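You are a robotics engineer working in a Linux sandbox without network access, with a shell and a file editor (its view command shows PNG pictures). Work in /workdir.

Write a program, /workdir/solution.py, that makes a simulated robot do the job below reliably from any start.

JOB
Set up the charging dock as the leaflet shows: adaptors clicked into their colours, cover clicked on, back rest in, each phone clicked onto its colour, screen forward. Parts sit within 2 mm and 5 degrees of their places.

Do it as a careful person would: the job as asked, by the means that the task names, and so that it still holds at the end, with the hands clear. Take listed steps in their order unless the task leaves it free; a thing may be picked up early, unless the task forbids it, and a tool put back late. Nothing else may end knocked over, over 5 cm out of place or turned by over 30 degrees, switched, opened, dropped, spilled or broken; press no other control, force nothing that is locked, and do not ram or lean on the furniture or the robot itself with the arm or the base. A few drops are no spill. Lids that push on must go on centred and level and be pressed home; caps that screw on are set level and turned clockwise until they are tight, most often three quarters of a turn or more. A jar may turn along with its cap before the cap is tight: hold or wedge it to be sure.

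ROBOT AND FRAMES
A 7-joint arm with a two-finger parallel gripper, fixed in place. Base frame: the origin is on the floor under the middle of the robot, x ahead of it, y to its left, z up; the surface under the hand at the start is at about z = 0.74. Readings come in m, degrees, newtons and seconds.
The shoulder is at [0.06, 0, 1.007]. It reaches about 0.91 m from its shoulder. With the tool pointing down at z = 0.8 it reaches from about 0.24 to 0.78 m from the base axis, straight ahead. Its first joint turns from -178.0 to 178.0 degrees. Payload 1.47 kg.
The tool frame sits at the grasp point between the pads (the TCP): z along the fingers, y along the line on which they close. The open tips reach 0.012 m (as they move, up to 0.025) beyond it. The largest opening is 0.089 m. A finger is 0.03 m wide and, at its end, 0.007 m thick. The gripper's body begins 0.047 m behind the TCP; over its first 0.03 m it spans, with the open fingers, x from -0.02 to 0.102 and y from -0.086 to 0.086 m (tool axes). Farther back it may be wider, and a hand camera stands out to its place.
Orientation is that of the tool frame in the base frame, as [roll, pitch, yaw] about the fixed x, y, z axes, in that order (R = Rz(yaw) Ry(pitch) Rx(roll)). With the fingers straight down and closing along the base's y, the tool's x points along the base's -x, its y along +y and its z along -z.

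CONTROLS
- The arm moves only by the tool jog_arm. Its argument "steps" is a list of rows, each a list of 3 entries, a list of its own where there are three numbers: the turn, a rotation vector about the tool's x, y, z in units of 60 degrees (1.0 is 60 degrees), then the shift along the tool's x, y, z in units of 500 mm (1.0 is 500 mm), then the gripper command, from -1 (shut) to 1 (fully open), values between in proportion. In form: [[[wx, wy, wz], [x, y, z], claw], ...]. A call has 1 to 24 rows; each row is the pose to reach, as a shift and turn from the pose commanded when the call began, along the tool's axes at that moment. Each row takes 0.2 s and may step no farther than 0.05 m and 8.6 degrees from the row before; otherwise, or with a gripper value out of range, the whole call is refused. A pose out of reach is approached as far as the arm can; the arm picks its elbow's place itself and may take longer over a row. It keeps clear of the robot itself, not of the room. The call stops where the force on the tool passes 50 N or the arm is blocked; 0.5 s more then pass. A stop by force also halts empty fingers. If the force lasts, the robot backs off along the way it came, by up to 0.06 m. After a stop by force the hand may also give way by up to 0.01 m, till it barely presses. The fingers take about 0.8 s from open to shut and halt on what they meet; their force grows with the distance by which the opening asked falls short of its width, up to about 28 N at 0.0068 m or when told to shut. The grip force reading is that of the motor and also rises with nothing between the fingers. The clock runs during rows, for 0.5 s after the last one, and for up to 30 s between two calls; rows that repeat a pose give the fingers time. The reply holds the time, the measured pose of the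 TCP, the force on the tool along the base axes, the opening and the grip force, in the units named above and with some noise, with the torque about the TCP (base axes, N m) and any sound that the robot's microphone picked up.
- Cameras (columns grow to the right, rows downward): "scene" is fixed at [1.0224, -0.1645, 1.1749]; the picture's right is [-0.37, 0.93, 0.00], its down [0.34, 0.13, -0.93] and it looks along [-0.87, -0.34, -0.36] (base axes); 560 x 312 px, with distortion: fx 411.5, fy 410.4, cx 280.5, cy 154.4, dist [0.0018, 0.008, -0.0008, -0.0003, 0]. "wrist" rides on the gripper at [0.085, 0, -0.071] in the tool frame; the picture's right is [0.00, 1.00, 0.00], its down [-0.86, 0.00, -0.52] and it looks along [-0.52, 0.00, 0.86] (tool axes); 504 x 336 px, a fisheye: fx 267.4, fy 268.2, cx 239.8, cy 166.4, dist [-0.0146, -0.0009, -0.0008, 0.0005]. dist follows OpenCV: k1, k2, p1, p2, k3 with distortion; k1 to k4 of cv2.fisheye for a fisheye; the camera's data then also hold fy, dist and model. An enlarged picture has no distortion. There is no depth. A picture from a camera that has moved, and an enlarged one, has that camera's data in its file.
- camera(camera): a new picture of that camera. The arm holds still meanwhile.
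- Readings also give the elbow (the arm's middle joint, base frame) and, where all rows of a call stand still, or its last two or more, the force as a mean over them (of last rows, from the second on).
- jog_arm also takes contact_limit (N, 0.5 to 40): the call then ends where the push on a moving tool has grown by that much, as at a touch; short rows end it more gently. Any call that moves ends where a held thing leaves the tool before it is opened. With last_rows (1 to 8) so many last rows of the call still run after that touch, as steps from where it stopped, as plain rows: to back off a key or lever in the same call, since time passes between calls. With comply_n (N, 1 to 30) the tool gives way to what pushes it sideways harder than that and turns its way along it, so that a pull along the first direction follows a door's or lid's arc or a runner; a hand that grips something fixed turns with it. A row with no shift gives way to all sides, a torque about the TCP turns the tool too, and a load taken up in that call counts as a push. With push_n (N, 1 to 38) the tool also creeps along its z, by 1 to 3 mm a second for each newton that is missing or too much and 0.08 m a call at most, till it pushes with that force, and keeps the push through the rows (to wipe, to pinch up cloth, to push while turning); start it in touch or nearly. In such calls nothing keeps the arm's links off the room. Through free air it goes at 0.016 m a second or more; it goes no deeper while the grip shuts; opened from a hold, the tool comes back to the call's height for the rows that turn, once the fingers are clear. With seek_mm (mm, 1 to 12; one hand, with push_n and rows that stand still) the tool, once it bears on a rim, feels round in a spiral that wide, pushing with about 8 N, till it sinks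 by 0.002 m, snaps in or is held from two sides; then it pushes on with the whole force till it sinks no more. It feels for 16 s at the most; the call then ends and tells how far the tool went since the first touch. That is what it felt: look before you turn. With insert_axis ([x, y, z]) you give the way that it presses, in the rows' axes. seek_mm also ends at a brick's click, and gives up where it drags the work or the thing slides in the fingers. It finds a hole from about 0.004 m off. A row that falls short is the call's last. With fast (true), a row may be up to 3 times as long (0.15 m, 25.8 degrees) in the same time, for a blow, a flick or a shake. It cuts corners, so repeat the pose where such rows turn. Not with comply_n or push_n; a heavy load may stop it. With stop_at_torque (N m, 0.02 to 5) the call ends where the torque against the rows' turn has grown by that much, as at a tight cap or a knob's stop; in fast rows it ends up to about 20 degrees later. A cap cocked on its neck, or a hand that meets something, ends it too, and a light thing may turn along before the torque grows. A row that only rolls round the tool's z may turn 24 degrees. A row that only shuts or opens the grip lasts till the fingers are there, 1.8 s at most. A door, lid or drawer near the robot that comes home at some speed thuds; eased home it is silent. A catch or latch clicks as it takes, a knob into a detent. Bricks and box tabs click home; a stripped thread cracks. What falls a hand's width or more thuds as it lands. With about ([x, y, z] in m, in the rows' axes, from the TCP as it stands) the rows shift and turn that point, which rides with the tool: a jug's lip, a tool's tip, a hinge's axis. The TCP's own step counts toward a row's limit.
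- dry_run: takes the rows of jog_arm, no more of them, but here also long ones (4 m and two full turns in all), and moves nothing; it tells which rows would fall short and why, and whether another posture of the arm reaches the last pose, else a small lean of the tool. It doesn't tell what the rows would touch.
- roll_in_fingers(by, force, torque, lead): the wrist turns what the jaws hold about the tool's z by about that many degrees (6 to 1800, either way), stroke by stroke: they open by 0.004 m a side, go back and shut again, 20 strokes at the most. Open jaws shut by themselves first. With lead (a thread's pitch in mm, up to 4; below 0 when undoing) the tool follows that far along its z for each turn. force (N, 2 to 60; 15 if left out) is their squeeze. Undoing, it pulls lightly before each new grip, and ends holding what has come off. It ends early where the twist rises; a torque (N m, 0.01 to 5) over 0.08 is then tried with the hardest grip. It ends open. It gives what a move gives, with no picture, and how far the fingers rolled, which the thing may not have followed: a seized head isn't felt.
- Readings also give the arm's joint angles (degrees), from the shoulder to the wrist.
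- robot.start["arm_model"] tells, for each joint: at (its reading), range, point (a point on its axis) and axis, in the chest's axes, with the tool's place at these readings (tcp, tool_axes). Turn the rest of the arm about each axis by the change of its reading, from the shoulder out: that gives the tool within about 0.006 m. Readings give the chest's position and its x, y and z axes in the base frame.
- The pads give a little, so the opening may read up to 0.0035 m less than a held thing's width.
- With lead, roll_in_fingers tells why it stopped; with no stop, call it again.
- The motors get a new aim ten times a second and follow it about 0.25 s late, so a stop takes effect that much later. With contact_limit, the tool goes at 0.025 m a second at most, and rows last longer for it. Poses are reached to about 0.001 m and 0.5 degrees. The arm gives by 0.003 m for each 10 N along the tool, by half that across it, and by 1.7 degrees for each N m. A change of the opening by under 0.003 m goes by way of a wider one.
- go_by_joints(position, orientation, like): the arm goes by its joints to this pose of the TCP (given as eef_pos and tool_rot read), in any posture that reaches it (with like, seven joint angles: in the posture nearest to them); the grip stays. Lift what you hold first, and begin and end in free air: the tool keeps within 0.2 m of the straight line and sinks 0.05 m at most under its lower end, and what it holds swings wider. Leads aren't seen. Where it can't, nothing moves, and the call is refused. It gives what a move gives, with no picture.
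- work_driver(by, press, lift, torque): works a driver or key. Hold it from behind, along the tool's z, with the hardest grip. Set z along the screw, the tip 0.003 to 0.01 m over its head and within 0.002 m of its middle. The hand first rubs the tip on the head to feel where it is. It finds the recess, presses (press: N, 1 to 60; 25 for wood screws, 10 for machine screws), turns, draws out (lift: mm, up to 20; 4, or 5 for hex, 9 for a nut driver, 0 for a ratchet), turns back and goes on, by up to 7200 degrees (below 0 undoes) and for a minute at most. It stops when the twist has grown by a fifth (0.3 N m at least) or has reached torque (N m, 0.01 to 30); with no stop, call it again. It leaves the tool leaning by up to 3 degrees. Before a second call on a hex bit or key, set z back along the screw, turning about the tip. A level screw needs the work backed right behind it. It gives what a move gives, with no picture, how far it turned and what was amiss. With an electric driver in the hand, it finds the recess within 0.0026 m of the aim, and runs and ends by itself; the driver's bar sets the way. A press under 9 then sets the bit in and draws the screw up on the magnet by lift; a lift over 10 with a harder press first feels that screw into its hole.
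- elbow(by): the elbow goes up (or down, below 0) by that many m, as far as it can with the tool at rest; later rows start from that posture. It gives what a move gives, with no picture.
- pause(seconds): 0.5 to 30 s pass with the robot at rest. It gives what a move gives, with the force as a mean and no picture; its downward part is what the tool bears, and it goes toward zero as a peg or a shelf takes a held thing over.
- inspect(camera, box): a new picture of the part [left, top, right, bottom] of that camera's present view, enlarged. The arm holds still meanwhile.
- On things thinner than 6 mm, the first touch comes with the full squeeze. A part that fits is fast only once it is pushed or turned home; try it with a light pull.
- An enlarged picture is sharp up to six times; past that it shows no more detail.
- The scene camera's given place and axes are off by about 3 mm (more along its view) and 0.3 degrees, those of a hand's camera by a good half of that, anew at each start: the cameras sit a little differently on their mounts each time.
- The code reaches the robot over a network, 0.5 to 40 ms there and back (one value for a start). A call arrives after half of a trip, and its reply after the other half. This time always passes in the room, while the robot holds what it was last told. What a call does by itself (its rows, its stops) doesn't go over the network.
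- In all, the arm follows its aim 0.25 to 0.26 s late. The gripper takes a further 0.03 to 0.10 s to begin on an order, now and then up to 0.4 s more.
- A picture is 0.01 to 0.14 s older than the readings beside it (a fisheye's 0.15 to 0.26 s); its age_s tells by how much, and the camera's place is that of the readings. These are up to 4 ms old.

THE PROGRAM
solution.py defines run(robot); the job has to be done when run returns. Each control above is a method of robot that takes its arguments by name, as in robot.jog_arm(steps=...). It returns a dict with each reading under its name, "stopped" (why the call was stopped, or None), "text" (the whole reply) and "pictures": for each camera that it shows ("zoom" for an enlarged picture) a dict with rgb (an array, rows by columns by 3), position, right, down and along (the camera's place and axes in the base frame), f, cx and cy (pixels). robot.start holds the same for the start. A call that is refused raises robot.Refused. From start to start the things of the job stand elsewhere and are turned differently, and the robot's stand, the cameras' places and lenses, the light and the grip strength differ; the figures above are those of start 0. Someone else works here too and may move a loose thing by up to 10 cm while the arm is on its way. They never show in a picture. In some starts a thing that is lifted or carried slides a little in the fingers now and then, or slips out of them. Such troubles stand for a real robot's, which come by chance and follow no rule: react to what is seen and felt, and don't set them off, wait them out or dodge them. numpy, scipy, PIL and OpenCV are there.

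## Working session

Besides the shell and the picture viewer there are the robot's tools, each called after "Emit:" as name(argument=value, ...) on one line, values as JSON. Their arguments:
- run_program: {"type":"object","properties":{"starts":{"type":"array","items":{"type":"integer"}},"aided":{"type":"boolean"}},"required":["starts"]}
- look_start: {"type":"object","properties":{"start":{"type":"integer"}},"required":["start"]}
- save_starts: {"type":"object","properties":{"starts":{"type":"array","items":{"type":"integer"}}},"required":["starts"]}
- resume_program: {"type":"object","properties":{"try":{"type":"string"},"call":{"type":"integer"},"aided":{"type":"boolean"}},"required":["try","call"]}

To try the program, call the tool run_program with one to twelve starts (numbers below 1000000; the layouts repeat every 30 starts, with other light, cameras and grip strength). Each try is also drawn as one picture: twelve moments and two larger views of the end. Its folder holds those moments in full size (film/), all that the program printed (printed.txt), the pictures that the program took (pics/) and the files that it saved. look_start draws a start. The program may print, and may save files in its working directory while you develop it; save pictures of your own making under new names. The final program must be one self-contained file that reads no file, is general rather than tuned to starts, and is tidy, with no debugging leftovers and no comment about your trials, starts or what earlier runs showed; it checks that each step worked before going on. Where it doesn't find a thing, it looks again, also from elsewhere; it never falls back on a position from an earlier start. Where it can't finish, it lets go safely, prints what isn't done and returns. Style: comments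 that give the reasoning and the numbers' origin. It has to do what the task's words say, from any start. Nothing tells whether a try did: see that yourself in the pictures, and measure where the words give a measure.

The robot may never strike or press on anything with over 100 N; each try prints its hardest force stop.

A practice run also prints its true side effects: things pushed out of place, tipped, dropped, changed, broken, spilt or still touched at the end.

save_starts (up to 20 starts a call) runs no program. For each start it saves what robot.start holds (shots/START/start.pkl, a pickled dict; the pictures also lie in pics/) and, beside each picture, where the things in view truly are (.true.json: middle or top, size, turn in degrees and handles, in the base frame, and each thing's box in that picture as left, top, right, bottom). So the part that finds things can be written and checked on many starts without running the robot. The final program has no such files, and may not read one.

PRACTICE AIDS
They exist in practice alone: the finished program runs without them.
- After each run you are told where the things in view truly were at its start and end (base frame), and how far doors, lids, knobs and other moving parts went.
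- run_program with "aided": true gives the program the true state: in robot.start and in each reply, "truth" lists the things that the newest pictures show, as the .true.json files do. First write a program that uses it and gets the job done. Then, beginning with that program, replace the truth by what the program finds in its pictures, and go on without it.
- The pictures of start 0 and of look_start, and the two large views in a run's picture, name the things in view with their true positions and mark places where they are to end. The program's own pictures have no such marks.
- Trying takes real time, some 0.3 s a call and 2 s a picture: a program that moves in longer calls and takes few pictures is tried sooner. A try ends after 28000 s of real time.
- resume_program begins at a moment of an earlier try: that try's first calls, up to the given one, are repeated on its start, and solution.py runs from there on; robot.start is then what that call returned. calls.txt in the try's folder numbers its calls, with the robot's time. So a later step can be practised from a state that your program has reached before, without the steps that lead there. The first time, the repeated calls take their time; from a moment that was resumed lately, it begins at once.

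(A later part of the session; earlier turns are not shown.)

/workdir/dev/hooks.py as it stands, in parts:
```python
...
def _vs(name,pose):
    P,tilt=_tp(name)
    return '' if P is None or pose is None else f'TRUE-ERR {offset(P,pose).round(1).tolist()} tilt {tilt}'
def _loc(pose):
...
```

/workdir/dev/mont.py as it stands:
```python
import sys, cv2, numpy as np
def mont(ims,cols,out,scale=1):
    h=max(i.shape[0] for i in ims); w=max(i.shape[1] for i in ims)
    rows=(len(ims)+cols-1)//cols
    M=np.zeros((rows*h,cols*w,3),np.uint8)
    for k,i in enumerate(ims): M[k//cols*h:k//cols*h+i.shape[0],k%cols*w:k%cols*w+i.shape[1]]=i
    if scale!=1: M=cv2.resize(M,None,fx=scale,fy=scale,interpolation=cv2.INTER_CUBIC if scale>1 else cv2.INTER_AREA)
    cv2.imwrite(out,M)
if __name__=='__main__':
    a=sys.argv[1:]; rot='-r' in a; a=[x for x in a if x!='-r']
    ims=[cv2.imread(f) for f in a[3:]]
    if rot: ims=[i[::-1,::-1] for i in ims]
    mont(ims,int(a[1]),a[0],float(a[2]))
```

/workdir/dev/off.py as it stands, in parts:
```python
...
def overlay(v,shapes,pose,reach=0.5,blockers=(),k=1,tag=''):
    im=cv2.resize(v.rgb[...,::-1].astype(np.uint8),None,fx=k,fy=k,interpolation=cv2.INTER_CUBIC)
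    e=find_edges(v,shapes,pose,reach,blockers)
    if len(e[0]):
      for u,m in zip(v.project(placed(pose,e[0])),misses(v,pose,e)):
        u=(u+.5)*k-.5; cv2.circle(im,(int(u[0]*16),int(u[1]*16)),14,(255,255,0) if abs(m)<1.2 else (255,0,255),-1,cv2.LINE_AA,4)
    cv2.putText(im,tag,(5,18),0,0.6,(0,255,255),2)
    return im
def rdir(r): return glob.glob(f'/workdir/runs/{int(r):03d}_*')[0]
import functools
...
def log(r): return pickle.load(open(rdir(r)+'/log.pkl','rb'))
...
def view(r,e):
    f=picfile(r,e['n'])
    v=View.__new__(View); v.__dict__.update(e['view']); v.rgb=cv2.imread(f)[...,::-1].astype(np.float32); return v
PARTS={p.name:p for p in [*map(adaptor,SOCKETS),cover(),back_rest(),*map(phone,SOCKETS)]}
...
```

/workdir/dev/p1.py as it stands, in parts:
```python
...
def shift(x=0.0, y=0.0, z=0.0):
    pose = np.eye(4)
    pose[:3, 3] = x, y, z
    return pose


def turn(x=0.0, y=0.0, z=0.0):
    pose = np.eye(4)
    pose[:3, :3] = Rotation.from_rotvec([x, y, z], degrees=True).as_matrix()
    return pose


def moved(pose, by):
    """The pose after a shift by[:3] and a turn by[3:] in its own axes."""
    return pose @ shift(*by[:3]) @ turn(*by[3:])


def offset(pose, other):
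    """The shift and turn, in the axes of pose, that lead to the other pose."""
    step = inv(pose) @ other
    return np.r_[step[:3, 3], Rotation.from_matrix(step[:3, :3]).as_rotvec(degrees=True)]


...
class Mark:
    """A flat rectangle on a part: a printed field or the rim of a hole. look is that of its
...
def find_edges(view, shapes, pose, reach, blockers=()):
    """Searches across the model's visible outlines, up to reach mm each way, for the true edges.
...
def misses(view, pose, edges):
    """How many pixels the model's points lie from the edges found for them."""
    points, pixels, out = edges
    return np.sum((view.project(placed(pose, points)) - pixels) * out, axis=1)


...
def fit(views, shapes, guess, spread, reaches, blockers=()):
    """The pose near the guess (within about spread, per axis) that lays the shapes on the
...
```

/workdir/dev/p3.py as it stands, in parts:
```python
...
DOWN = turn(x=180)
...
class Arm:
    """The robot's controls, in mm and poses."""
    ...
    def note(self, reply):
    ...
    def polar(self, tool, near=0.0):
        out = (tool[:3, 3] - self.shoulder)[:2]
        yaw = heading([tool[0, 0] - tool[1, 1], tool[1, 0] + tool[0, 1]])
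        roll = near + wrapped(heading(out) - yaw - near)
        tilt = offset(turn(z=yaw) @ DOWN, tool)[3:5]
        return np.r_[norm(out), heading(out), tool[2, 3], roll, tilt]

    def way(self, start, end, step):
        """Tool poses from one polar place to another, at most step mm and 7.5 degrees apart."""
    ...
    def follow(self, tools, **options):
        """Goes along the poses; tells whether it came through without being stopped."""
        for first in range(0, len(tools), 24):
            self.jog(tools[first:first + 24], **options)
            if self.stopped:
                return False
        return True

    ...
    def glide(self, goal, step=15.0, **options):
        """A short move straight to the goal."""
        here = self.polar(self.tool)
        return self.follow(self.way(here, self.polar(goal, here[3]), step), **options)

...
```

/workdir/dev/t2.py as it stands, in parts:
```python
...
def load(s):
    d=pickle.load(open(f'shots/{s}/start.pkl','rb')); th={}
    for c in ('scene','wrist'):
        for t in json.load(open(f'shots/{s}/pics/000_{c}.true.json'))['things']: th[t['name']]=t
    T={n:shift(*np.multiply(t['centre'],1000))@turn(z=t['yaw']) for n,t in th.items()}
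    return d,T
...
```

```bash
cd /workdir; grep -v "measure .* share" runs/015_start14/log.txt | cut -c1-150 | sed 's/TRUE-ERR/T/; s/, /,/g' | sed -n '4,140p'
```

```text
[14] calibrated [0.51,2.66,-2.09,-0.01,0.11,0.05] T [-0.1,-0.2,0.5,-0.0,-0.0,-0.0] tilt 0
[29] PICK red adaptor [-215.3,49.6,-3.0,0.0,0.0,-0.2]
  grip [2.0,-0.0,23.0] flip 0 lean 10
  [44] measure_hold red adaptor share 0.58 d [0.7,0.0,-0.8,0.0,0.1,-0.0] T [-0.3,0.1,0.4,0.3,-0.0,-0.1] tilt 0
[45] PLACE red adaptor w 8.2
  [49] measure_hold red adaptor share 0.49 d [0.5,-0.0,-0.9,0.0,0.1,-0.0] T [-0.1,-0.3,-0.1,-0.0,-0.0,-0.1] tilt 0
  [50] measure_dock dock share 0.80 d [-0.2,0.1,0.1,-0.0,-0.0,-0.1] T [-0.3,-0.2,0.6,-0.0,-0.0,-0.1] tilt 0
    [63] nudge [0,0,0] off [-0.1,0.5,15.5,-0.0,-0.0,-0.0] F [0.2,-0.1,-0.3]
    [64] stopped in row 5: the force on the tool changed by as much as was asked; the commanded pose now lies on the ro
    [65] nudge [0.0,0.0,-2.5] off [-0.6,0.3,8.3,-0.1,0.1,-0.0] F [0.5,-1.2,2.7]
    [66] nudge [-0.0,0.0,-2.5] off [-0.3,0.3,6.2,-0.1,-0.0,0.1] F [0.4,-1.3,2.7]
    [67] nudge [-0.1,0.0,-2.5] off [-0.2,0.3,5.1,-0.1,0.1,0.1] F [1.4,-2.2,5.8]
    [68] nudge [-0.3,-0.1,-2.5] off [-0.4,0.4,3.9,-0.1,0.1,0.1] F [1.5,-3.8,8.1]
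    [69] nudge [-0.8,-0.1,-2.5] off [-0.3,0.2,1.8,0.1,0.2,0.0] F [0.9,-2.0,7.6]
    [70] heard: snap
    [70] nudge [-0.3,0.0,-2.5] off [-0.5,0.0,-0.1,0.1,0.1,0.0] F [1.4,-1.8,8.3]
    [71] nudge [-0.5,-0.4,5.2] off [-0.5,-0.0,-0.1,0.4,0.2,-0.0] F [-2.5,4.1,-1.0]
    [72] nudge [1.3,0.8,-0.4] off [-0.5,-0.0,-0.1,-0.0,0.1,0.1] F [-0.0,0.1,2.3]
    [73] nudge [0.0,0.0,1.6] off [-0.4,-0.1,-0.1,0.2,-0.0,-0.1] F [-0.9,3.9,-1.2]
    [74] nudge [1.2,0.3,-0.5] off [-0.4,0.0,-0.1,-0.0,-0.0,-0.0] F [-0.8,1.6,-1.4]
    [75] nudge [0.5,0.3,-0.7] off [-0.5,0.1,-0.0,-0.2,-0.1,-0.0] F [1.6,-2.3,0.2]
[77] PICK green adaptor [-215.2,-70.4,-3.0,-0.1,-0.0,0.2]
  grip [-0.0,-0.0,20.0] flip 0 lean 0
  [88] measure_hold green adaptor share 0.78 d [0.1,0.7,-0.2,-0.0,-0.3,-0.0] T [0.7,-0.0,-0.6,-0.3,-0.0,0.1] tilt 0
[89] PLACE green adaptor w 7.9
  [94] measure_hold green adaptor share 0.51 d [1.8,-0.1,-1.4,0.0,0.0,-0.0] T [0.4,0.3,-1.2,-0.1,-0.1,-0.2] tilt 0
  [95] measure_dock dock share 1.00 d [-0.2,0.2,0.0,-0.0,-0.0,0.1] T [-0.5,0.0,0.5,-0.0,-0.0,0.0] tilt 0
    [108] nudge [0,0,0] off [-0.7,-0.6,14.5,-0.1,-0.0,0.3] F [-0.1,0.1,0.2]
    [109] stopped in row 6: the force on the tool changed by as much as was asked; the commanded pose now lies on the ro
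    [110] nudge [0.1,0.0,-2.5] off [0.2,-0.2,8.2,0.0,-0.2,0.2] F [1.7,0.5,2.1]
    [111] nudge [0.0,-0.2,-2.5] off [0.1,-0.1,5.7,-0.1,-0.1,0.3] F [1.6,-0.6,3.0]
    [112] nudge [0.0,-0.2,-2.5] off [0.3,-0.1,4.5,-0.1,-0.1,0.3] F [2.0,-2.1,5.5]
    [113] nudge [-0.4,-0.3,-2.5] off [0.3,0.2,3.8,-0.1,-0.1,0.3] F [2.6,-3.0,7.6]
    [114] nudge [-0.6,-0.5,-2.5] off [0.2,-0.1,1.4,0.1,-0.0,0.3] F [2.1,-2.2,7.8]
    [115] heard: snap
    [115] nudge [-0.4,-0.3,-2.5] off [0.4,-0.2,-0.5,0.2,0.1,0.3] F [1.3,-0.2,7.9]
    [116] nudge [-0.1,-0.4,4.6] off [0.4,-0.3,-0.5,0.3,-0.0,0.3] F [0.1,4.1,-0.0]
    [117] nudge [1.2,-0.0,-0.1] off [0.4,-0.3,-0.5,0.1,0.1,0.3] F [-1.0,2.3,1.6]
    [118] nudge [0.7,0.3,0.9] off [0.4,-0.1,-0.5,-0.1,0.1,0.3] F [-2.0,-0.1,0.5]
[120] PICK blue adaptor [-215.2,-10.4,-3.0,0.1,0.0,-0.3]
  grip [-0.0,-0.0,20.0] flip 0 lean 0
  [140] measure_hold blue adaptor share 0.50 d [0.6,0.0,-0.5,0.0,-0.1,-0.0] T [-0.3,-0.2,0.4,0.2,0.0,0.0] tilt 2
[141] PLACE blue adaptor w 8.1
  [147] measure_hold blue adaptor share 0.55 d [0.6,-0.0,-0.6,0.0,-0.2,-0.0] T [-0.3,0.6,0.1,-0.0,-0.1,-0.1] tilt 1
  [148] measure_dock dock share 1.00 d [0.1,0.3,-0.0,0.0,0.0,-0.1] T [-0.3,0.3,0.5,0.0,0.0,-0.1] tilt 0
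    [161] nudge [0,0,0] off [-0.4,-0.1,14.6,-0.1,-0.1,-0.0] F [0.0,-0.3,-0.0]
    [162] stopped in row 6: the force on the tool changed by as much as was asked; the commanded pose now lies on the ro
    [163] nudge [0.4,0.0,-2.5] off [-0.3,0.2,6.4,-0.2,-0.1,-0.0] F [-0.1,-1.0,1.8]
    [164] nudge [0.0,0.0,-2.5] off [-0.3,-0.1,5.3,-0.2,-0.1,-0.0] F [0.3,-1.3,4.6]
    [165] nudge [0.0,0.0,-2.5] off [-0.5,0.1,4.3,-0.2,-0.1,-0.0] F [0.8,-2.8,6.7]
    [166] nudge [-0.5,0.0,-2.5] off [-0.5,-0.0,3.2,-0.1,0.0,-0.0] F [0.2,-3.1,9.3]
    [167] heard: snap
    [167] nudge [-0.5,0.0,-2.5] off [-0.3,-0.0,0.3,-0.0,-0.1,-0.1] F [1.0,-1.4,7.1]
    [168] nudge [-0.3,-0.3,4.3] off [-0.3,-0.1,0.3,0.2,0.0,-0.0] F [-1.1,3.6,-0.6]
    [169] nudge [1.2,0.3,-0.4] off [-0.3,-0.0,0.3,-0.1,-0.1,-0.0] F [0.1,0.1,2.3]
    [170] nudge [0.1,-0.0,1.4] off [-0.3,-0.0,0.3,-0.1,-0.1,-0.0] F [-0.2,1.5,-1.7]
    [171] nudge [0.5,0.1,-1.0] off [-0.3,-0.0,0.3,-0.1,-0.1,-0.0] F [0.2,-0.2,-0.3]
[173] PICK dark cover [-0.3,-102.3,-17.5,0.1,-0.3,0.1]
  grip [-0.0,-0.0,20.0] flip 0 lean 0
  [193] measure_hold dark cover share 1.00 d [-0.4,0.1,0.2,-0.0,0.1,-0.0] T [0.5,0.0,0.3,-0.5,-0.1,-0.0] tilt 0
[194] PLACE dark cover w 40.1
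  [199] measure_hold dark cover share 0.93 d [-0.1,-0.1,-0.1,0.0,-0.0,-0.0] T [0.2,0.7,0.7,0.2,0.1,-0.1] tilt 1
  [200] measure_dock dock share 1.00 d [-0.2,-0.2,0.0,0.0,0.0,-0.1] T [-0.6,0.1,0.5,0.0,0.0,-0.1] tilt 0
    [204] nudge [0,0,0] off [-0.1,0.1,17.3,-0.2,-0.1,0.0] F [-0.1,0.1,-1.0]
    [205] heard: snap stopped in row 10: the force on the tool changed by as much as was asked; the commanded pose now lies on the r
[207] PICK white back rest [-0.5,98.0,12.0,0.1,0.0,0.0]
  grip [-32.0,-0.0,35.0] flip 0 lean 0
  [219] measure_hold white back rest share 0.80 d [0.0,0.1,0.0,-0.1,-0.1,-0.1] T [-0.5,0.0,0.5,-0.0,0.0,-0.0] tilt 0
[220] PLACE white back rest w 4.1
  [224] measure_hold white back rest share 0.83 d [-0.3,0.4,0.0,-0.2,-0.2,-0.0] T [-0.4,-0.1,0.3,0.1,0.0,-0.1] tilt 0
  [225] measure_dock dock share 1.00 d [0.0,-0.0,0.0,-0.0,0.0,0.1] T [-0.5,0.1,0.5,-0.0,0.0,-0.0] tilt 0
    [229] nudge [0,0,0] off [-0.1,-0.4,15.2,0.1,0.1,-0.1] F [0.1,-0.1,-0.6]
    [230] stopped in row 9: the force on the tool changed by as much as was asked; the commanded pose now lies on the ro
    [231] nudge [0.0,0.0,-2.5] off [0.5,0.1,-0.0,0.1,0.0,-0.1] F [-0.1,-1.3,3.1]
    [232] nudge [-0.1,0.0,-2.5] off [0.5,0.2,-0.1,0.0,0.0,-0.1] F [0.8,-2.6,6.4]
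    [233] nudge [-0.7,-0.2,4.2] off [0.3,-0.6,0.3,0.3,0.0,-0.1] F [0.1,1.1,-0.1]
[235] PICK blue phone [231.9,-9.5,40.0,0.5,-0.0,0.7]
  grip [-0.0,-0.0,56.0] flip 0 lean 0
  [253] measure_hold blue phone share 0.63 d [1.0,0.1,-0.3,-0.3,-1.7,0.0] T [-0.1,0.4,0.5,0.4,-0.0,0.1] tilt 0
[254] PLACE blue phone w 10.4
  [259] measure_hold blue phone share 0.49 d [-0.3,-0.5,-0.5,0.3,0.3,0.2] T [0.1,1.3,0.5,-0.2,0.1,0.1] tilt 0
  [260] measure_dock dock share 1.00 d [0.1,-0.2,-0.0,0.0,0.0,0.0] T [-0.4,-0.1,0.5,0.0,0.0,-0.0] tilt 0
    [273] nudge [0,0,0] off [-0.4,0.3,8.9,-0.1,-0.0,0.2] F [-0.1,-0.0,-1.6]
    [274] heard: snap stopped in row 6: the force on the tool changed by as much as was asked; the commanded pose now lies on the ro
    [275] nudge [-0.7,0.1,0.7] off [0.2,0.4,0.8,0.1,-0.0,0.2] F [0.3,3.2,-3.5]
    [276] heard: pop
    [276] nudge [1.0,-0.1,-1.1] off [-0.0,0.5,1.4,-0.1,-0.0,0.2] F [0.1,-0.1,-0.4]
[278] PICK green phone [194.4,-87.7,40.0,-0.0,0.0,-0.0]
  grip [-0.0,-0.0,56.0] flip 0 lean 0
  [299] measure_hold green phone share 0.59 d [1.1,0.1,-0.3,-0.1,0.3,-0.1] T [-0.7,0.4,0.5,-0.0,0.0,0.3] tilt 0
[300] PLACE green phone w 10.5
  [305] measure_hold green phone share 0.84 d [1.1,-0.0,-0.5,-0.1,0.3,-0.0] T [-0.7,0.1,1.2,0.0,0.0,-0.1] tilt 0
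  [306] measure_dock dock share 1.00 d [0.0,-0.0,-0.0,0.0,0.0,-0.0] T [-0.4,-0.1,0.5,0.0,0.0,-0.0] tilt 0
    [312] nudge [0,0,0] off [0.2,0.1,9.2,0.0,0.1,-0.1] F [-0.0,0.1,-1.3]
    [313] heard: snap stopped in row 6: the force on the tool changed by as much as was asked; the commanded pose now lies on the ro
    [314] nudge [0.4,0.8,-0.0] off [-0.7,-0.0,0.5,0.0,0.0,-0.1] F [-1.1,0.2,-2.2]
[316] PICK red phone [268.8,68.1,40.0,0.0,0.0,0.1]
  grip [-0.0,-0.0,56.0] flip 0 lean 0
  [330] measure_hold red phone share 0.63 d [1.0,0.1,0.0,-0.3,-0.3,0.0] T [-0.6,0.6,0.6,0.1,0.0,-0.1] tilt 0
[331] PLACE red phone w 10.2
  [336] measure_hold red phone share 0.84 d [1.1,-0.1,-0.3,-0.3,0.0,0.1] T [-1.5,0.8,0.6,-0.3,-0.1,-0.0] tilt 1
  [337] measure_dock dock share 1.00 d [-0.0,-0.2,0.0,-0.0,-0.0,0.0] T [-0.4,-0.2,0.5,-0.0,-0.0,-0.0] tilt 0
    [340] nudge [0,0,0] off [-0.1,0.1,8.6,0.1,0.0,0.0] F [-0.2,-0.0,-1.4]
    [341] stopped in row 6: the force on the tool changed by as much as was asked; the commanded pose now lies on the ro
    [342] heard: snap
    [342] nudge [0.0,0.1,-2.5] off [-0.7,0.2,0.2,0.1,-0.1,0.0] F [-1.2,-0.6,2.0]
    [343] nudge [-0.2,0.3,2.1] off [-0.7,0.2,0.2,0.1,-0.1,0.0] F [-3.3,-0.2,-0.2]
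    [344] nudge [-0.0,0.9,0.7] off [-0.7,0.2,0.2,0.1,-0.1,0.0] F [-1.4,0.5,-1.2]
calls 347 real 538
```

View /workdir/runs/015_start0/film.png

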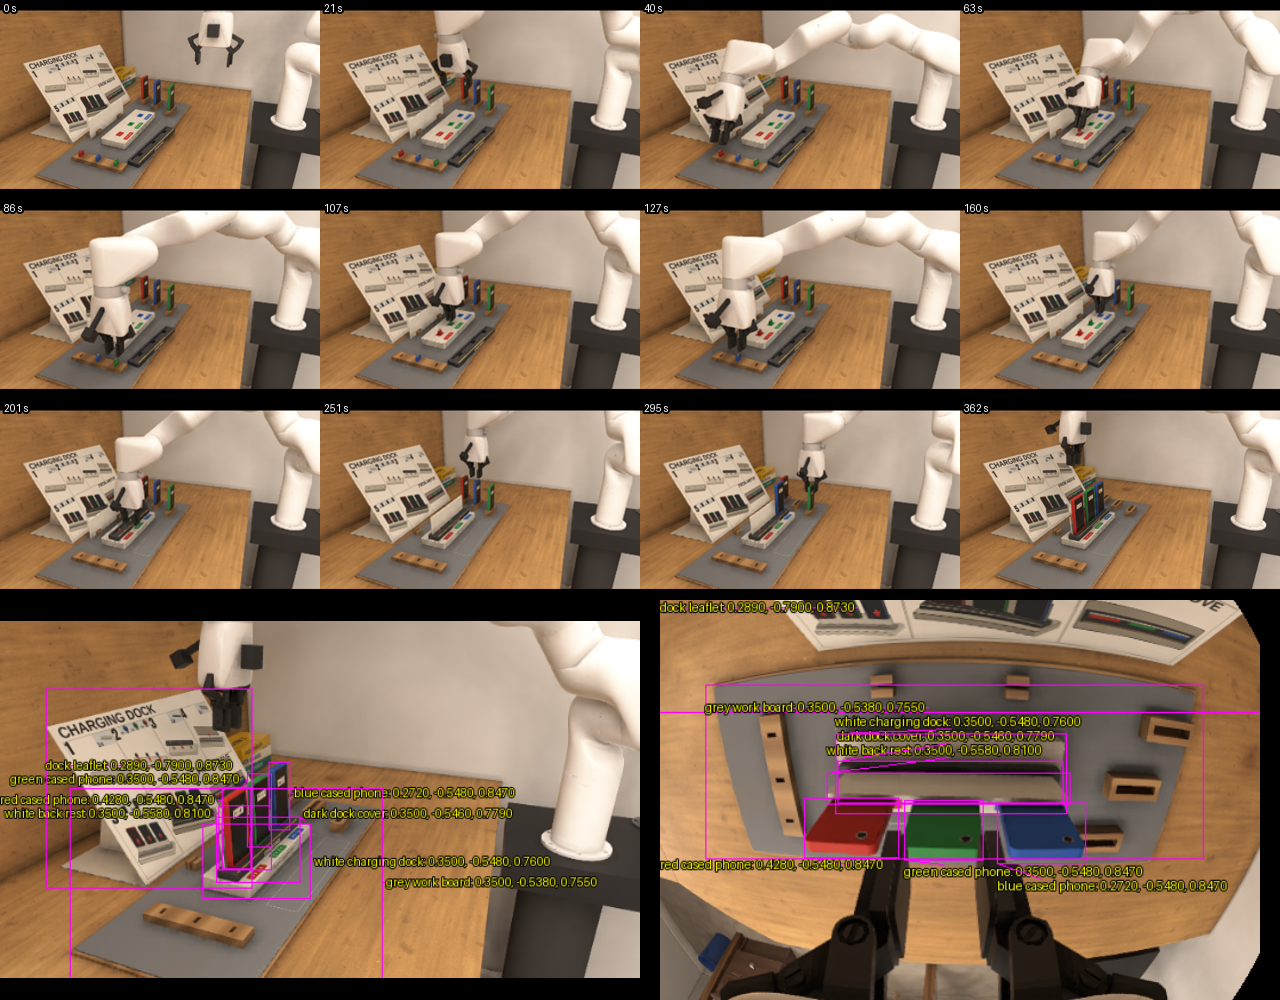

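```bash
cd /workdir; sed -n '/PICK dark cover/,$p' runs/015_start0/log.txt | cut -c1-130 | sed 's/TRUE-ERR/T/; s/, /,/g' | grep -v "measure_\|grip"; python3 - <<'E'
exec(open('/workdir/dev/off.py').read())
L=pickle.load(open('runs/015_start0/log.pkl','rb'))
for e in L['looks'][-16:]:
    t=e['truth']['white back rest']; print(e['n'],t['centre'],t['tilt'],end=' | ')
E
ls runs/015_start0/film; python3 - <<'E'
import cv2,glob
f=sorted(glob.glob('/workdir/runs/015_start0/film/*'))
a=cv2.imread(f[-1]); b=cv2.imread(f[8]); c=cv2.imread(f[9]); print(a.shape)
import numpy as np
cv2.imwrite('/workdir/dev/a.png',cv2.resize(np.hstack([a[:200,100:300],b[50:250,120:320],c[:200,160:360]]),None,fx=2.2,fy=2.2,interpolation=cv2.INTER_CUBIC))
E
```

```text
[175] PICK dark cover [-69.6,-122.2,-17.0,0.5,0.1,-7.2]
  [180] measure dark cover share 0.95 d [0.3,-0.0,0.1,-1.0,-0.2,-0.0] T [-0.3,-0.3,0.2,-0.4,-0.1,-0.3] tilt 0
[190] PLACE dark cover w 40.0
    [202] nudge [0,0,0] off [0.3,0.3,16.9,0.2,0.0,-0.2] F [0.1,-0.3,-0.9]
    [203] heard: snap stopped in row 10: the force on the tool changed by as much as was asked; the commanded pose now lies on the
    [204] nudge [0.3,-0.5,-0.8] off [0.2,0.3,0.1,-0.2,0.0,-0.2] F [-0.4,0.8,-0.0]
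[206] PICK white back rest [-0.4,98.3,12.0,0.1,-0.1,0.0]
  [212] measure white back rest share 1.00 d [-0.5,-0.0,0.0,-0.0,0.0,-0.0] T [-0.7,0.1,0.1,0.1,-0.0,-0.1] tilt 0
[228] PLACE white back rest w 4.0
    [240] nudge [0,0,0] off [0.0,-0.0,15.1,0.1,0.1,-0.2] F [-0.0,-0.1,-0.7]
    [241] stopped in row 9: the force on the tool changed by as much as was asked; the commanded pose now lies on the ro
    [242] nudge [0.0,0.0,-2.5] off [-0.4,0.5,0.0,-0.0,-0.0,-0.2] F [-0.0,-0.8,3.2]
    [243] nudge [0.0,0.0,-2.5] off [-0.4,0.6,0.0,-0.0,-0.0,-0.2] F [0.6,-2.6,6.9]
    [244] nudge [-0.2,0.8,4.6] off [-0.4,-0.1,0.1,0.1,-0.0,-0.2] F [0.2,1.1,0.3]
[246] PICK blue phone [232.2,-9.6,40.0,0.5,-0.0,0.6]
  [252] measure blue phone share 0.94 d [-0.1,0.4,-0.0,-0.4,-0.0,-0.5] T [0.2,0.3,0.0,0.1,-0.0,0.0] tilt 0
[263] PLACE blue phone w 10.4
    [282] nudge [0,0,0] off [0.0,-0.5,8.8,0.0,-0.1,0.1] F [-0.1,-0.2,-1.3]
    [283] stopped in row 6: the force on the tool changed by as much as was asked; the commanded pose now lies on the ro
    [284] heard: snap
    [284] nudge [0.0,0.0,-2.5] off [-0.3,-0.2,0.4,0.0,-0.0,0.1] F [-1.6,0.0,0.9]
    [285] nudge [0.4,-0.1,1.3] off [-0.3,-0.2,0.4,0.0,-0.0,0.1] F [-1.8,0.2,0.1]
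    [286] nudge [0.5,-0.1,0.8] off [-0.3,-0.2,0.4,0.0,-0.0,0.1] F [0.7,1.2,-1.7]
[288] PICK green phone [194.9,-87.7,40.0,0.0,0.0,-0.1]
  [294] measure green phone share 0.94 d [0.4,0.0,-0.0,0.0,-0.0,0.1] T [0.2,-0.0,0.0,0.0,0.0,-0.0] tilt 0
[310] PLACE green phone w 10.5
    [322] nudge [0,0,0] off [0.0,0.1,9.0,-0.1,0.0,-0.0] F [-0.2,0.0,-1.5]
    [323] stopped in row 6: the force on the tool changed by as much as was asked; the commanded pose now lies on the ro
    [324] heard: snap
    [324] nudge [0.0,0.0,-2.5] off [0.0,0.0,0.5,-0.1,0.1,-0.0] F [0.5,-1.2,2.4]
    [325] nudge [-0.2,0.4,2.4] off [0.0,0.0,0.5,-0.1,0.1,-0.0] F [-0.7,0.4,-1.0]
[327] PICK red phone [269.1,68.0,40.1,0.0,-0.0,0.0]
  [333] measure red phone share 0.92 d [-0.0,0.6,0.0,0.0,0.0,0.0] T [0.3,0.2,0.1,0.0,-0.0,-0.0] tilt 0
[344] PLACE red phone w 10.4
    [356] nudge [0,0,0] off [0.3,-0.2,9.0,0.1,0.2,-0.2] F [0.1,0.2,-1.3]
    [357] heard: snap stopped in row 6: the force on the tool changed by as much as was asked; the commanded pose now lies on the 
calls 360 real 541
212 [0.35, -0.646, 0.784] 0 | 227 [0.35, -0.646, 0.784] 0 | 232 [0.35, -0.555, 0.845] 0 | 233 [0.35, -0.555, 0.845] 0 | 252 [0.35, -0.556, 0.81] 0 | 262 [0.35, -0.556, 0.81] 0 | 268 [0.35, -0.556, 0.81] 0 | 269 [0.35, -0.556, 0.81] 0 | 294 [0.35, -0.558, 0.81] 3 | 309 [0.35, -0.558, 0.81] 3 | 315 [0.35, -0.558, 0.81] 3 | 316 [0.35, -0.558, 0.81] 3 | 333 [0.35, -0.558, 0.81] 3 | 343 [0.35, -0.558, 0.81] 3 | 349 [0.35, -0.558, 0.81] 3 | 350 [0.35, -0.558, 0.81] 3 | 00_0s.png
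01_21s.png
02_40s.png
03_63s.png
04_86s.png
05_107s.png
06_127s.png
07_160s.png
08_201s.png
09_251s.png
10_295s.png
11_362s.png
(400, 640, 3)
```

View /workdir/dev/a.png

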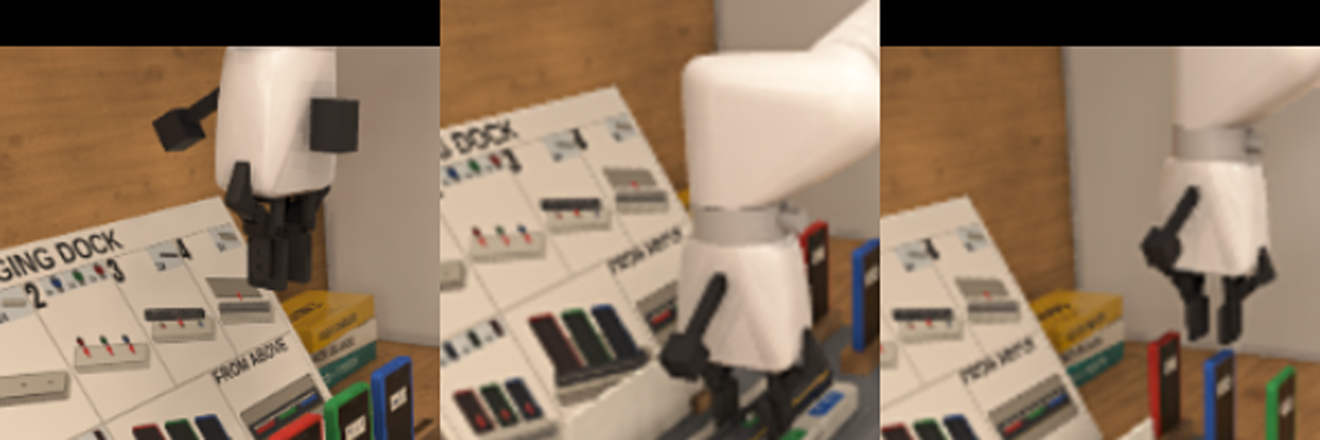

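```bash
cd /workdir; sed -i "s|def rdir(r): return glob.glob(f'/workdir/runs/{int(r):03d}_\*')\[0\]|def rdir(r):\n    r=str(r).split('s'); return glob.glob(f'/workdir/runs/{int(r[0]):03d}_start'+(r[1] if r[1:] else '*'))[0]|" dev/off.py; python3 - <<'E'
exec(open('/workdir/dev/off.py').read())
ims=[]
for r in ('15s0',):
  L=log(r)
  for e in L['fits']:
    if e['who']=='measure_dock' and e['n']>260:
        v=view(r,e); P=PARTS['white back rest']; seat=e['pose']@P.seat
        C=PARTS['dark cover']; cp,cs=fit([v],C.shapes[:1],e['pose']@C.seat,[1,1,.1,.05,.05,.5],(1.5,.7),e['blockers'][-3:])
        top=[Mark((0,0,36),(110,2),1,None,'+y -y')]
        best=max((fit([v],top,seat@shift(0,y,0),[.1,1,.1,.01,.01,.3],(1,.6),e['blockers'][-3:]) for y in (0,3)),key=lambda f:np.mean(np.abs(misses(v,f[0],find_edges(v,top,f[0],.6,e['blockers'][-3:])))<1))
        print(e['n'],'cover',offset(e['pose']@C.seat,cp),'rest top',offset(seat,best[0]))
        ims.append(overlay(v,top,best[0],.6,e['blockers'][-3:]))
mont(ims,3,'dev/a.png')
E
```

```text
269 cover [ 0.    0.07  0.   -0.   -0.   -0.28] rest top [-0.   -0.22 -0.    0.    0.   -0.25]
316 cover [-0.5   0.07  0.   -0.    0.   -0.28] rest top [ 0.    3.8   0.   -0.    0.   -0.17]
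350 cover [-0.42  0.12 -0.    0.   -0.   -0.24] rest top [ 0.    4.11  0.   -0.    0.   -0.13]
```

View /workdir/dev/a.png

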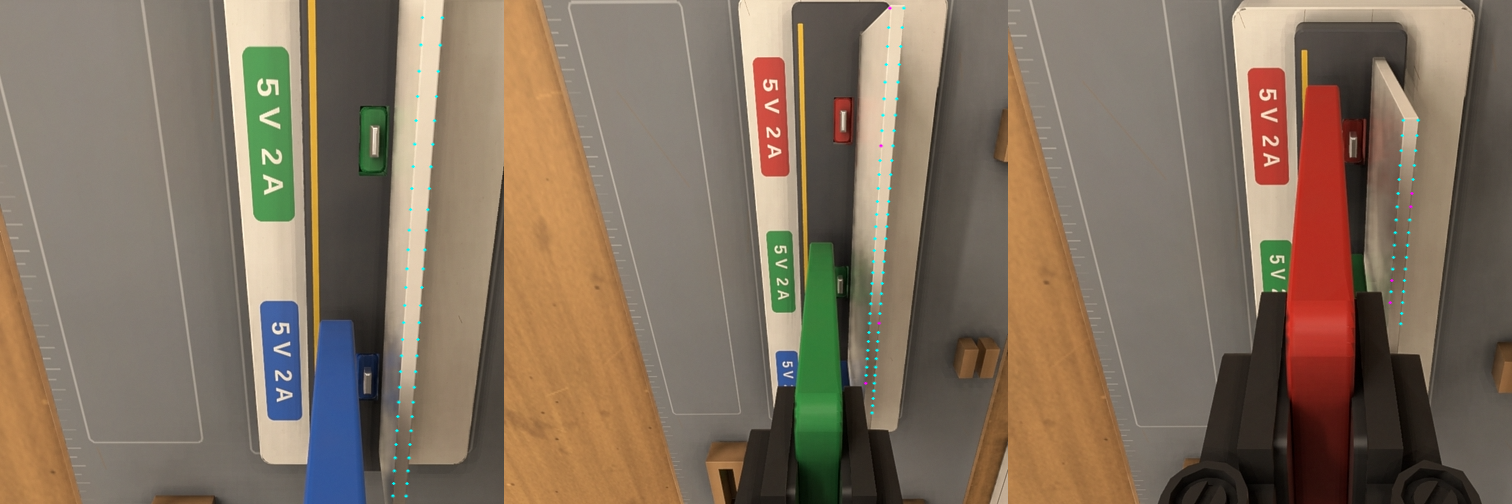

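```bash
cd /workdir; cat dev/p1.py dev/p2.py dev/p3.py > solution.py; cat >> solution.py <<'E'

def run(robot):
    a=Arm(robot); np.set_printoptions(precision=1,suppress=True,linewidth=170,legacy='1.25')
    G=shift(560,150,930)@turn(z=90)@DOWN
    a.follow(a.way(a.polar(a.tool,a.roll),a.polar(G),36)); a.note(robot.elbow(by=0.25)); a.glide(G)
    C=[a.tool.copy()]; out=[]
    def step(tag,d,n=1,**kw):
        d=np.array(d,float); rows=[[(d[3:]*k/n/60).tolist(),(d[:3]*k/n/500).tolist(),1.0] for k in range(1,n+1)]
        a.note(robot.jog_arm(steps=rows,**kw)); C[0]=moved(C[0],d); e=offset(C[0],a.tool); out.append((tag,d,e)); 
    rng=np.random.default_rng(0)
    for k in range(4): step('still',[0]*6)
    for amp in (0.02,0.1,0.3,1,3,10):
        for k in range(10): step(f'xy{amp}',[*(rng.choice([-1,1],2)*amp if k%2==0 else -out[-1][1][:2]),0,0,0,0])
    for amp in (0.1,0.5,3,10):
        for k in range(10): step(f'z{amp}',[0,0,amp*(-1)**k,0,0,0])
    for k in range(10): step('zslow',[0,0,6*(-1)**k,0,0,0],3,contact_limit=5)
    for amp in (0.05,0.3,2):
        for k in range(8): step(f'rot{amp}',[0,0,0,amp*(-1)**k,0,0])
    for k in range(8): step('ramp',[0.15,0,0,0,0,0])
    import pickle; pickle.dump(out,open('land.pkl','wb'))
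E
```

```text
(no output)
```

Emit:
run_program(starts=[14], aided=true)

```text
start 14: the program ran to its end; ended at 114 s after 149 calls; force stops 0; side effects: none; picture: runs/016_start14/film.png
truly, at the start (base frame, m): white back rest middle [0.696, 0.2, 0.784], turned -90.0 degrees; red adaptor middle [0.648, 0.415, 0.766], turned -90.0 degrees; green adaptor middle [0.528, 0.415, 0.766], turned -90.0 degrees; blue adaptor middle [0.588, 0.415, 0.766], turned -90.0 degrees; dark dock cover middle [0.496, 0.2, 0.755], turned -90.0 degrees; red cased phone middle [0.666, -0.069, 0.812], turned -90.0 degrees; green cased phone middle [0.51, 0.005, 0.812], turned -90.0 degrees; blue cased phone middle [0.588, -0.032, 0.812], turned -90.0 degrees; white charging dock middle [0.598, 0.2, 0.76], turned -90.0 degrees; grey work board middle [0.588, 0.2, 0.755], turned -90.0 degrees
truly, at the end (base frame, m): white back rest middle [0.696, 0.2, 0.784], turned -90.0 degrees; red adaptor middle [0.648, 0.415, 0.766], turned -90.0 degrees; green adaptor middle [0.528, 0.415, 0.766], turned -90.0 degrees; blue adaptor middle [0.588, 0.415, 0.766], turned -90.0 degrees; dark dock cover middle [0.496, 0.2, 0.755], turned -90.0 degrees; red cased phone middle [0.666, -0.069, 0.812], turned -90.0 degrees; green cased phone middle [0.51, 0.005, 0.812], turned -90.0 degrees; blue cased phone middle [0.588, -0.032, 0.812], turned -90.0 degrees; white charging dock middle [0.598, 0.2, 0.76], turned -90.0 degrees; grey work board middle [0.588, 0.2, 0.755], turned -90.0 degrees; dock leaflet middle [0.839, 0.198, 0.873], turned -90.0 degrees
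```

```bash
cd /workdir; python3 - <<'E'
import pickle,glob,numpy as np,itertools
o=pickle.load(open(sorted(glob.glob('runs/*/land.pkl'))[-1],'rb'))
m=np.mean([e for _,_,e in o],0); print(m.round(2))
for t,g in itertools.groupby(o,lambda x:x[0]):
    g=list(g); E=np.array([e for _,_,e in g])-m
    for k,n in enumerate(['x','y','z','rx','ry','rz']):
        if k<3 or t.startswith('rot') or E[:,k].std()>.06: print(f'{t:7s}{n:3s}',' '.join(f'{v:5.1f}' for v in E[:,k]))
E
```

```text
[ 0.1  -0.57 -0.25 -0.22  0.14  0.06]
still  x    -0.0  -0.0  -0.0  -0.0
still  y     0.5   0.5   0.5   0.5
still  z     0.3   0.3   0.3   0.3
xy0.02 x    -0.0  -0.0  -0.0  -0.0   0.0  -0.0   0.0  -0.0   0.0  -0.0
xy0.02 y     0.4   0.5   0.5   0.5   0.5   0.5   0.5   0.5   0.4   0.5
xy0.02 z     0.3   0.3   0.3   0.3   0.3   0.3   0.3   0.3   0.3   0.3
xy0.1  x    -0.1  -0.0  -0.1  -0.0  -0.1  -0.0  -0.1  -0.0  -0.1   0.1
xy0.1  y     0.4   0.5   0.4   0.5   0.4   0.5   0.4   0.5   0.4   0.5
xy0.1  z     0.3   0.3   0.3   0.3   0.3   0.3   0.3   0.3   0.3  -0.7
xy0.3  x     0.4   0.1  -0.6  -0.4  -0.1  -0.4  -0.7  -0.4  -0.2   0.1
xy0.3  y     0.2   0.5  -0.2  -0.4  -0.7  -0.4  -0.1  -0.6   0.2   0.4
xy0.3  z    -0.6  -0.6  -0.4  -0.5  -0.5  -0.5  -0.5   0.4   0.5   0.5
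xy1    x     0.3   0.2  -0.0  -0.0   0.1   0.1   0.4  -0.1   0.3  -0.1
xy1    y     1.0   0.5  -0.3   0.5  -0.3   0.4  -0.2   0.2  -0.3   0.4
xy1    z     0.5   0.4   0.5   0.5   0.3   0.4   0.5  -0.9  -0.7  -0.4
xy3    x     0.3   0.7   0.2   0.4   0.1   0.1   0.4   0.8   0.2   0.4
xy3    y     0.2   0.2  -0.2   0.2   0.2  -0.2  -0.5  -0.1  -0.4  -0.0
xy3    z    -0.1  -0.4  -0.2  -0.3  -0.2   0.1  -0.1  -0.0  -0.2  -0.3
xy10   x    -0.4   0.3   0.1  -0.2  -0.1   0.5  -0.2  -0.7  -0.3   0.1
xy10   y    -0.1  -0.5  -0.8  -0.3   0.2  -0.5  -0.6  -0.0   1.0  -0.3
xy10   z    -0.0   0.7   0.9   0.8  -0.3   0.9   0.3   0.4  -0.8   0.9
xy10   rx    0.1  -0.2  -0.1  -0.2  -0.2  -0.2  -0.1  -0.2  -0.2  -0.2
xy10   ry   -0.1   0.1   0.1   0.1   0.1   0.2   0.1   0.1   0.1   0.2
z0.1   x     0.2   0.2   0.2   0.2   0.2   0.2   0.2   0.2   0.2   0.2
z0.1   y    -0.1  -0.1  -0.1  -0.1  -0.1  -0.1  -0.1  -0.1  -0.1  -0.1
z0.1   z     0.3   0.4   0.3   0.4   0.3   0.4   0.3   0.4   0.3   0.4
z0.5   x     0.2   0.2   0.2   0.2   0.2   0.2   0.2   0.2   0.2   0.2
z0.5   y    -0.1  -0.1  -0.1  -0.1  -0.1  -0.1  -0.1  -0.1  -0.1  -0.1
z0.5   z    -0.1   0.4  -0.1   0.4  -0.1   0.4  -0.1   0.4  -0.1   0.4
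z3     x     0.0   0.2   0.0  -0.1   0.1   0.2   0.1  -0.0  -0.1  -0.4
z3     y    -0.1  -0.2  -0.0  -0.1  -0.0  -0.1  -0.2  -0.2  -0.0  -0.4
z3     z    -0.4   0.2   0.2  -0.0   0.2  -0.3   0.1  -0.0  -0.4  -0.4
z10    x    -0.2  -0.0  -0.2  -0.4   0.0   0.1   0.3  -0.3  -0.1   0.3
z10    y     0.3   0.5  -0.0  -0.2   0.6  -0.9   0.2  -0.6  -0.1   0.1
z10    z    -0.4  -0.4  -0.2   0.3   0.2  -0.3  -0.3  -0.2  -1.0   0.1
zslow  x     0.2  -0.0  -0.2  -0.0   0.2  -0.2   0.0  -0.0   0.0  -0.3
zslow  y     0.2  -0.0  -0.3  -0.1  -0.0  -0.0   0.2   0.3   0.4   0.1
zslow  z    -0.1  -0.2   0.3   0.3   0.1   0.2   0.1  -0.4  -0.3  -0.5
rot0.05x    -0.3  -0.3  -0.3  -0.3  -0.3  -0.3  -0.4  -0.3
rot0.05y    -0.0  -0.0  -0.0  -0.0  -0.0  -0.0  -0.0  -0.0
rot0.05z    -0.1  -0.1  -0.1  -0.1  -0.1  -0.1  -0.1  -0.1
rot0.05rx   -0.2  -0.2  -0.2  -0.2  -0.2  -0.2  -0.2  -0.2
rot0.05ry    0.1   0.1   0.1   0.1   0.1   0.1   0.1   0.1
rot0.05rz    0.0   0.0   0.0   0.0   0.0   0.0   0.0   0.0
rot0.3 x    -0.4  -0.4  -0.3  -0.3  -0.3  -0.4  -0.3  -0.3
rot0.3 y     0.2   0.1   0.1  -0.0   0.1   0.2   0.1   0.1
rot0.3 z    -0.2  -0.1  -0.2  -0.0  -0.1  -0.0  -0.1  -0.0
rot0.3 rx    0.0  -0.2   0.0  -0.2   0.0  -0.2   0.0  -0.2
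rot0.3 ry   -0.1   0.1  -0.1   0.1  -0.1   0.1  -0.1   0.1
rot0.3 rz    0.0   0.0   0.0   0.0   0.0   0.0   0.0   0.0
rot2   x     0.1   0.5   0.2   0.0   0.1   0.3   0.4   0.1
rot2   y     0.1  -0.4   0.0  -0.9  -0.3   0.5  -0.1  -0.5
rot2   z    -0.4   0.8  -0.4   0.2  -0.7  -0.2  -0.6   0.3
rot2   rx   -0.2   0.1   0.0   0.0   0.2  -0.1  -0.2   0.0
rot2   ry    0.2  -0.0   0.1   0.2   0.2   0.3  -0.0   0.3
rot2   rz    0.0   0.0   0.0   0.0   0.0   0.0   0.0   0.0
ramp   x     0.0  -0.1  -0.3  -0.4  -0.6  -0.7   0.6   0.3
ramp   y    -0.5  -0.4  -0.4  -0.4  -0.4  -0.5   0.3   0.2
ramp   z    -0.0   0.1   0.1   0.1   0.1   0.1  -0.2  -0.1
```

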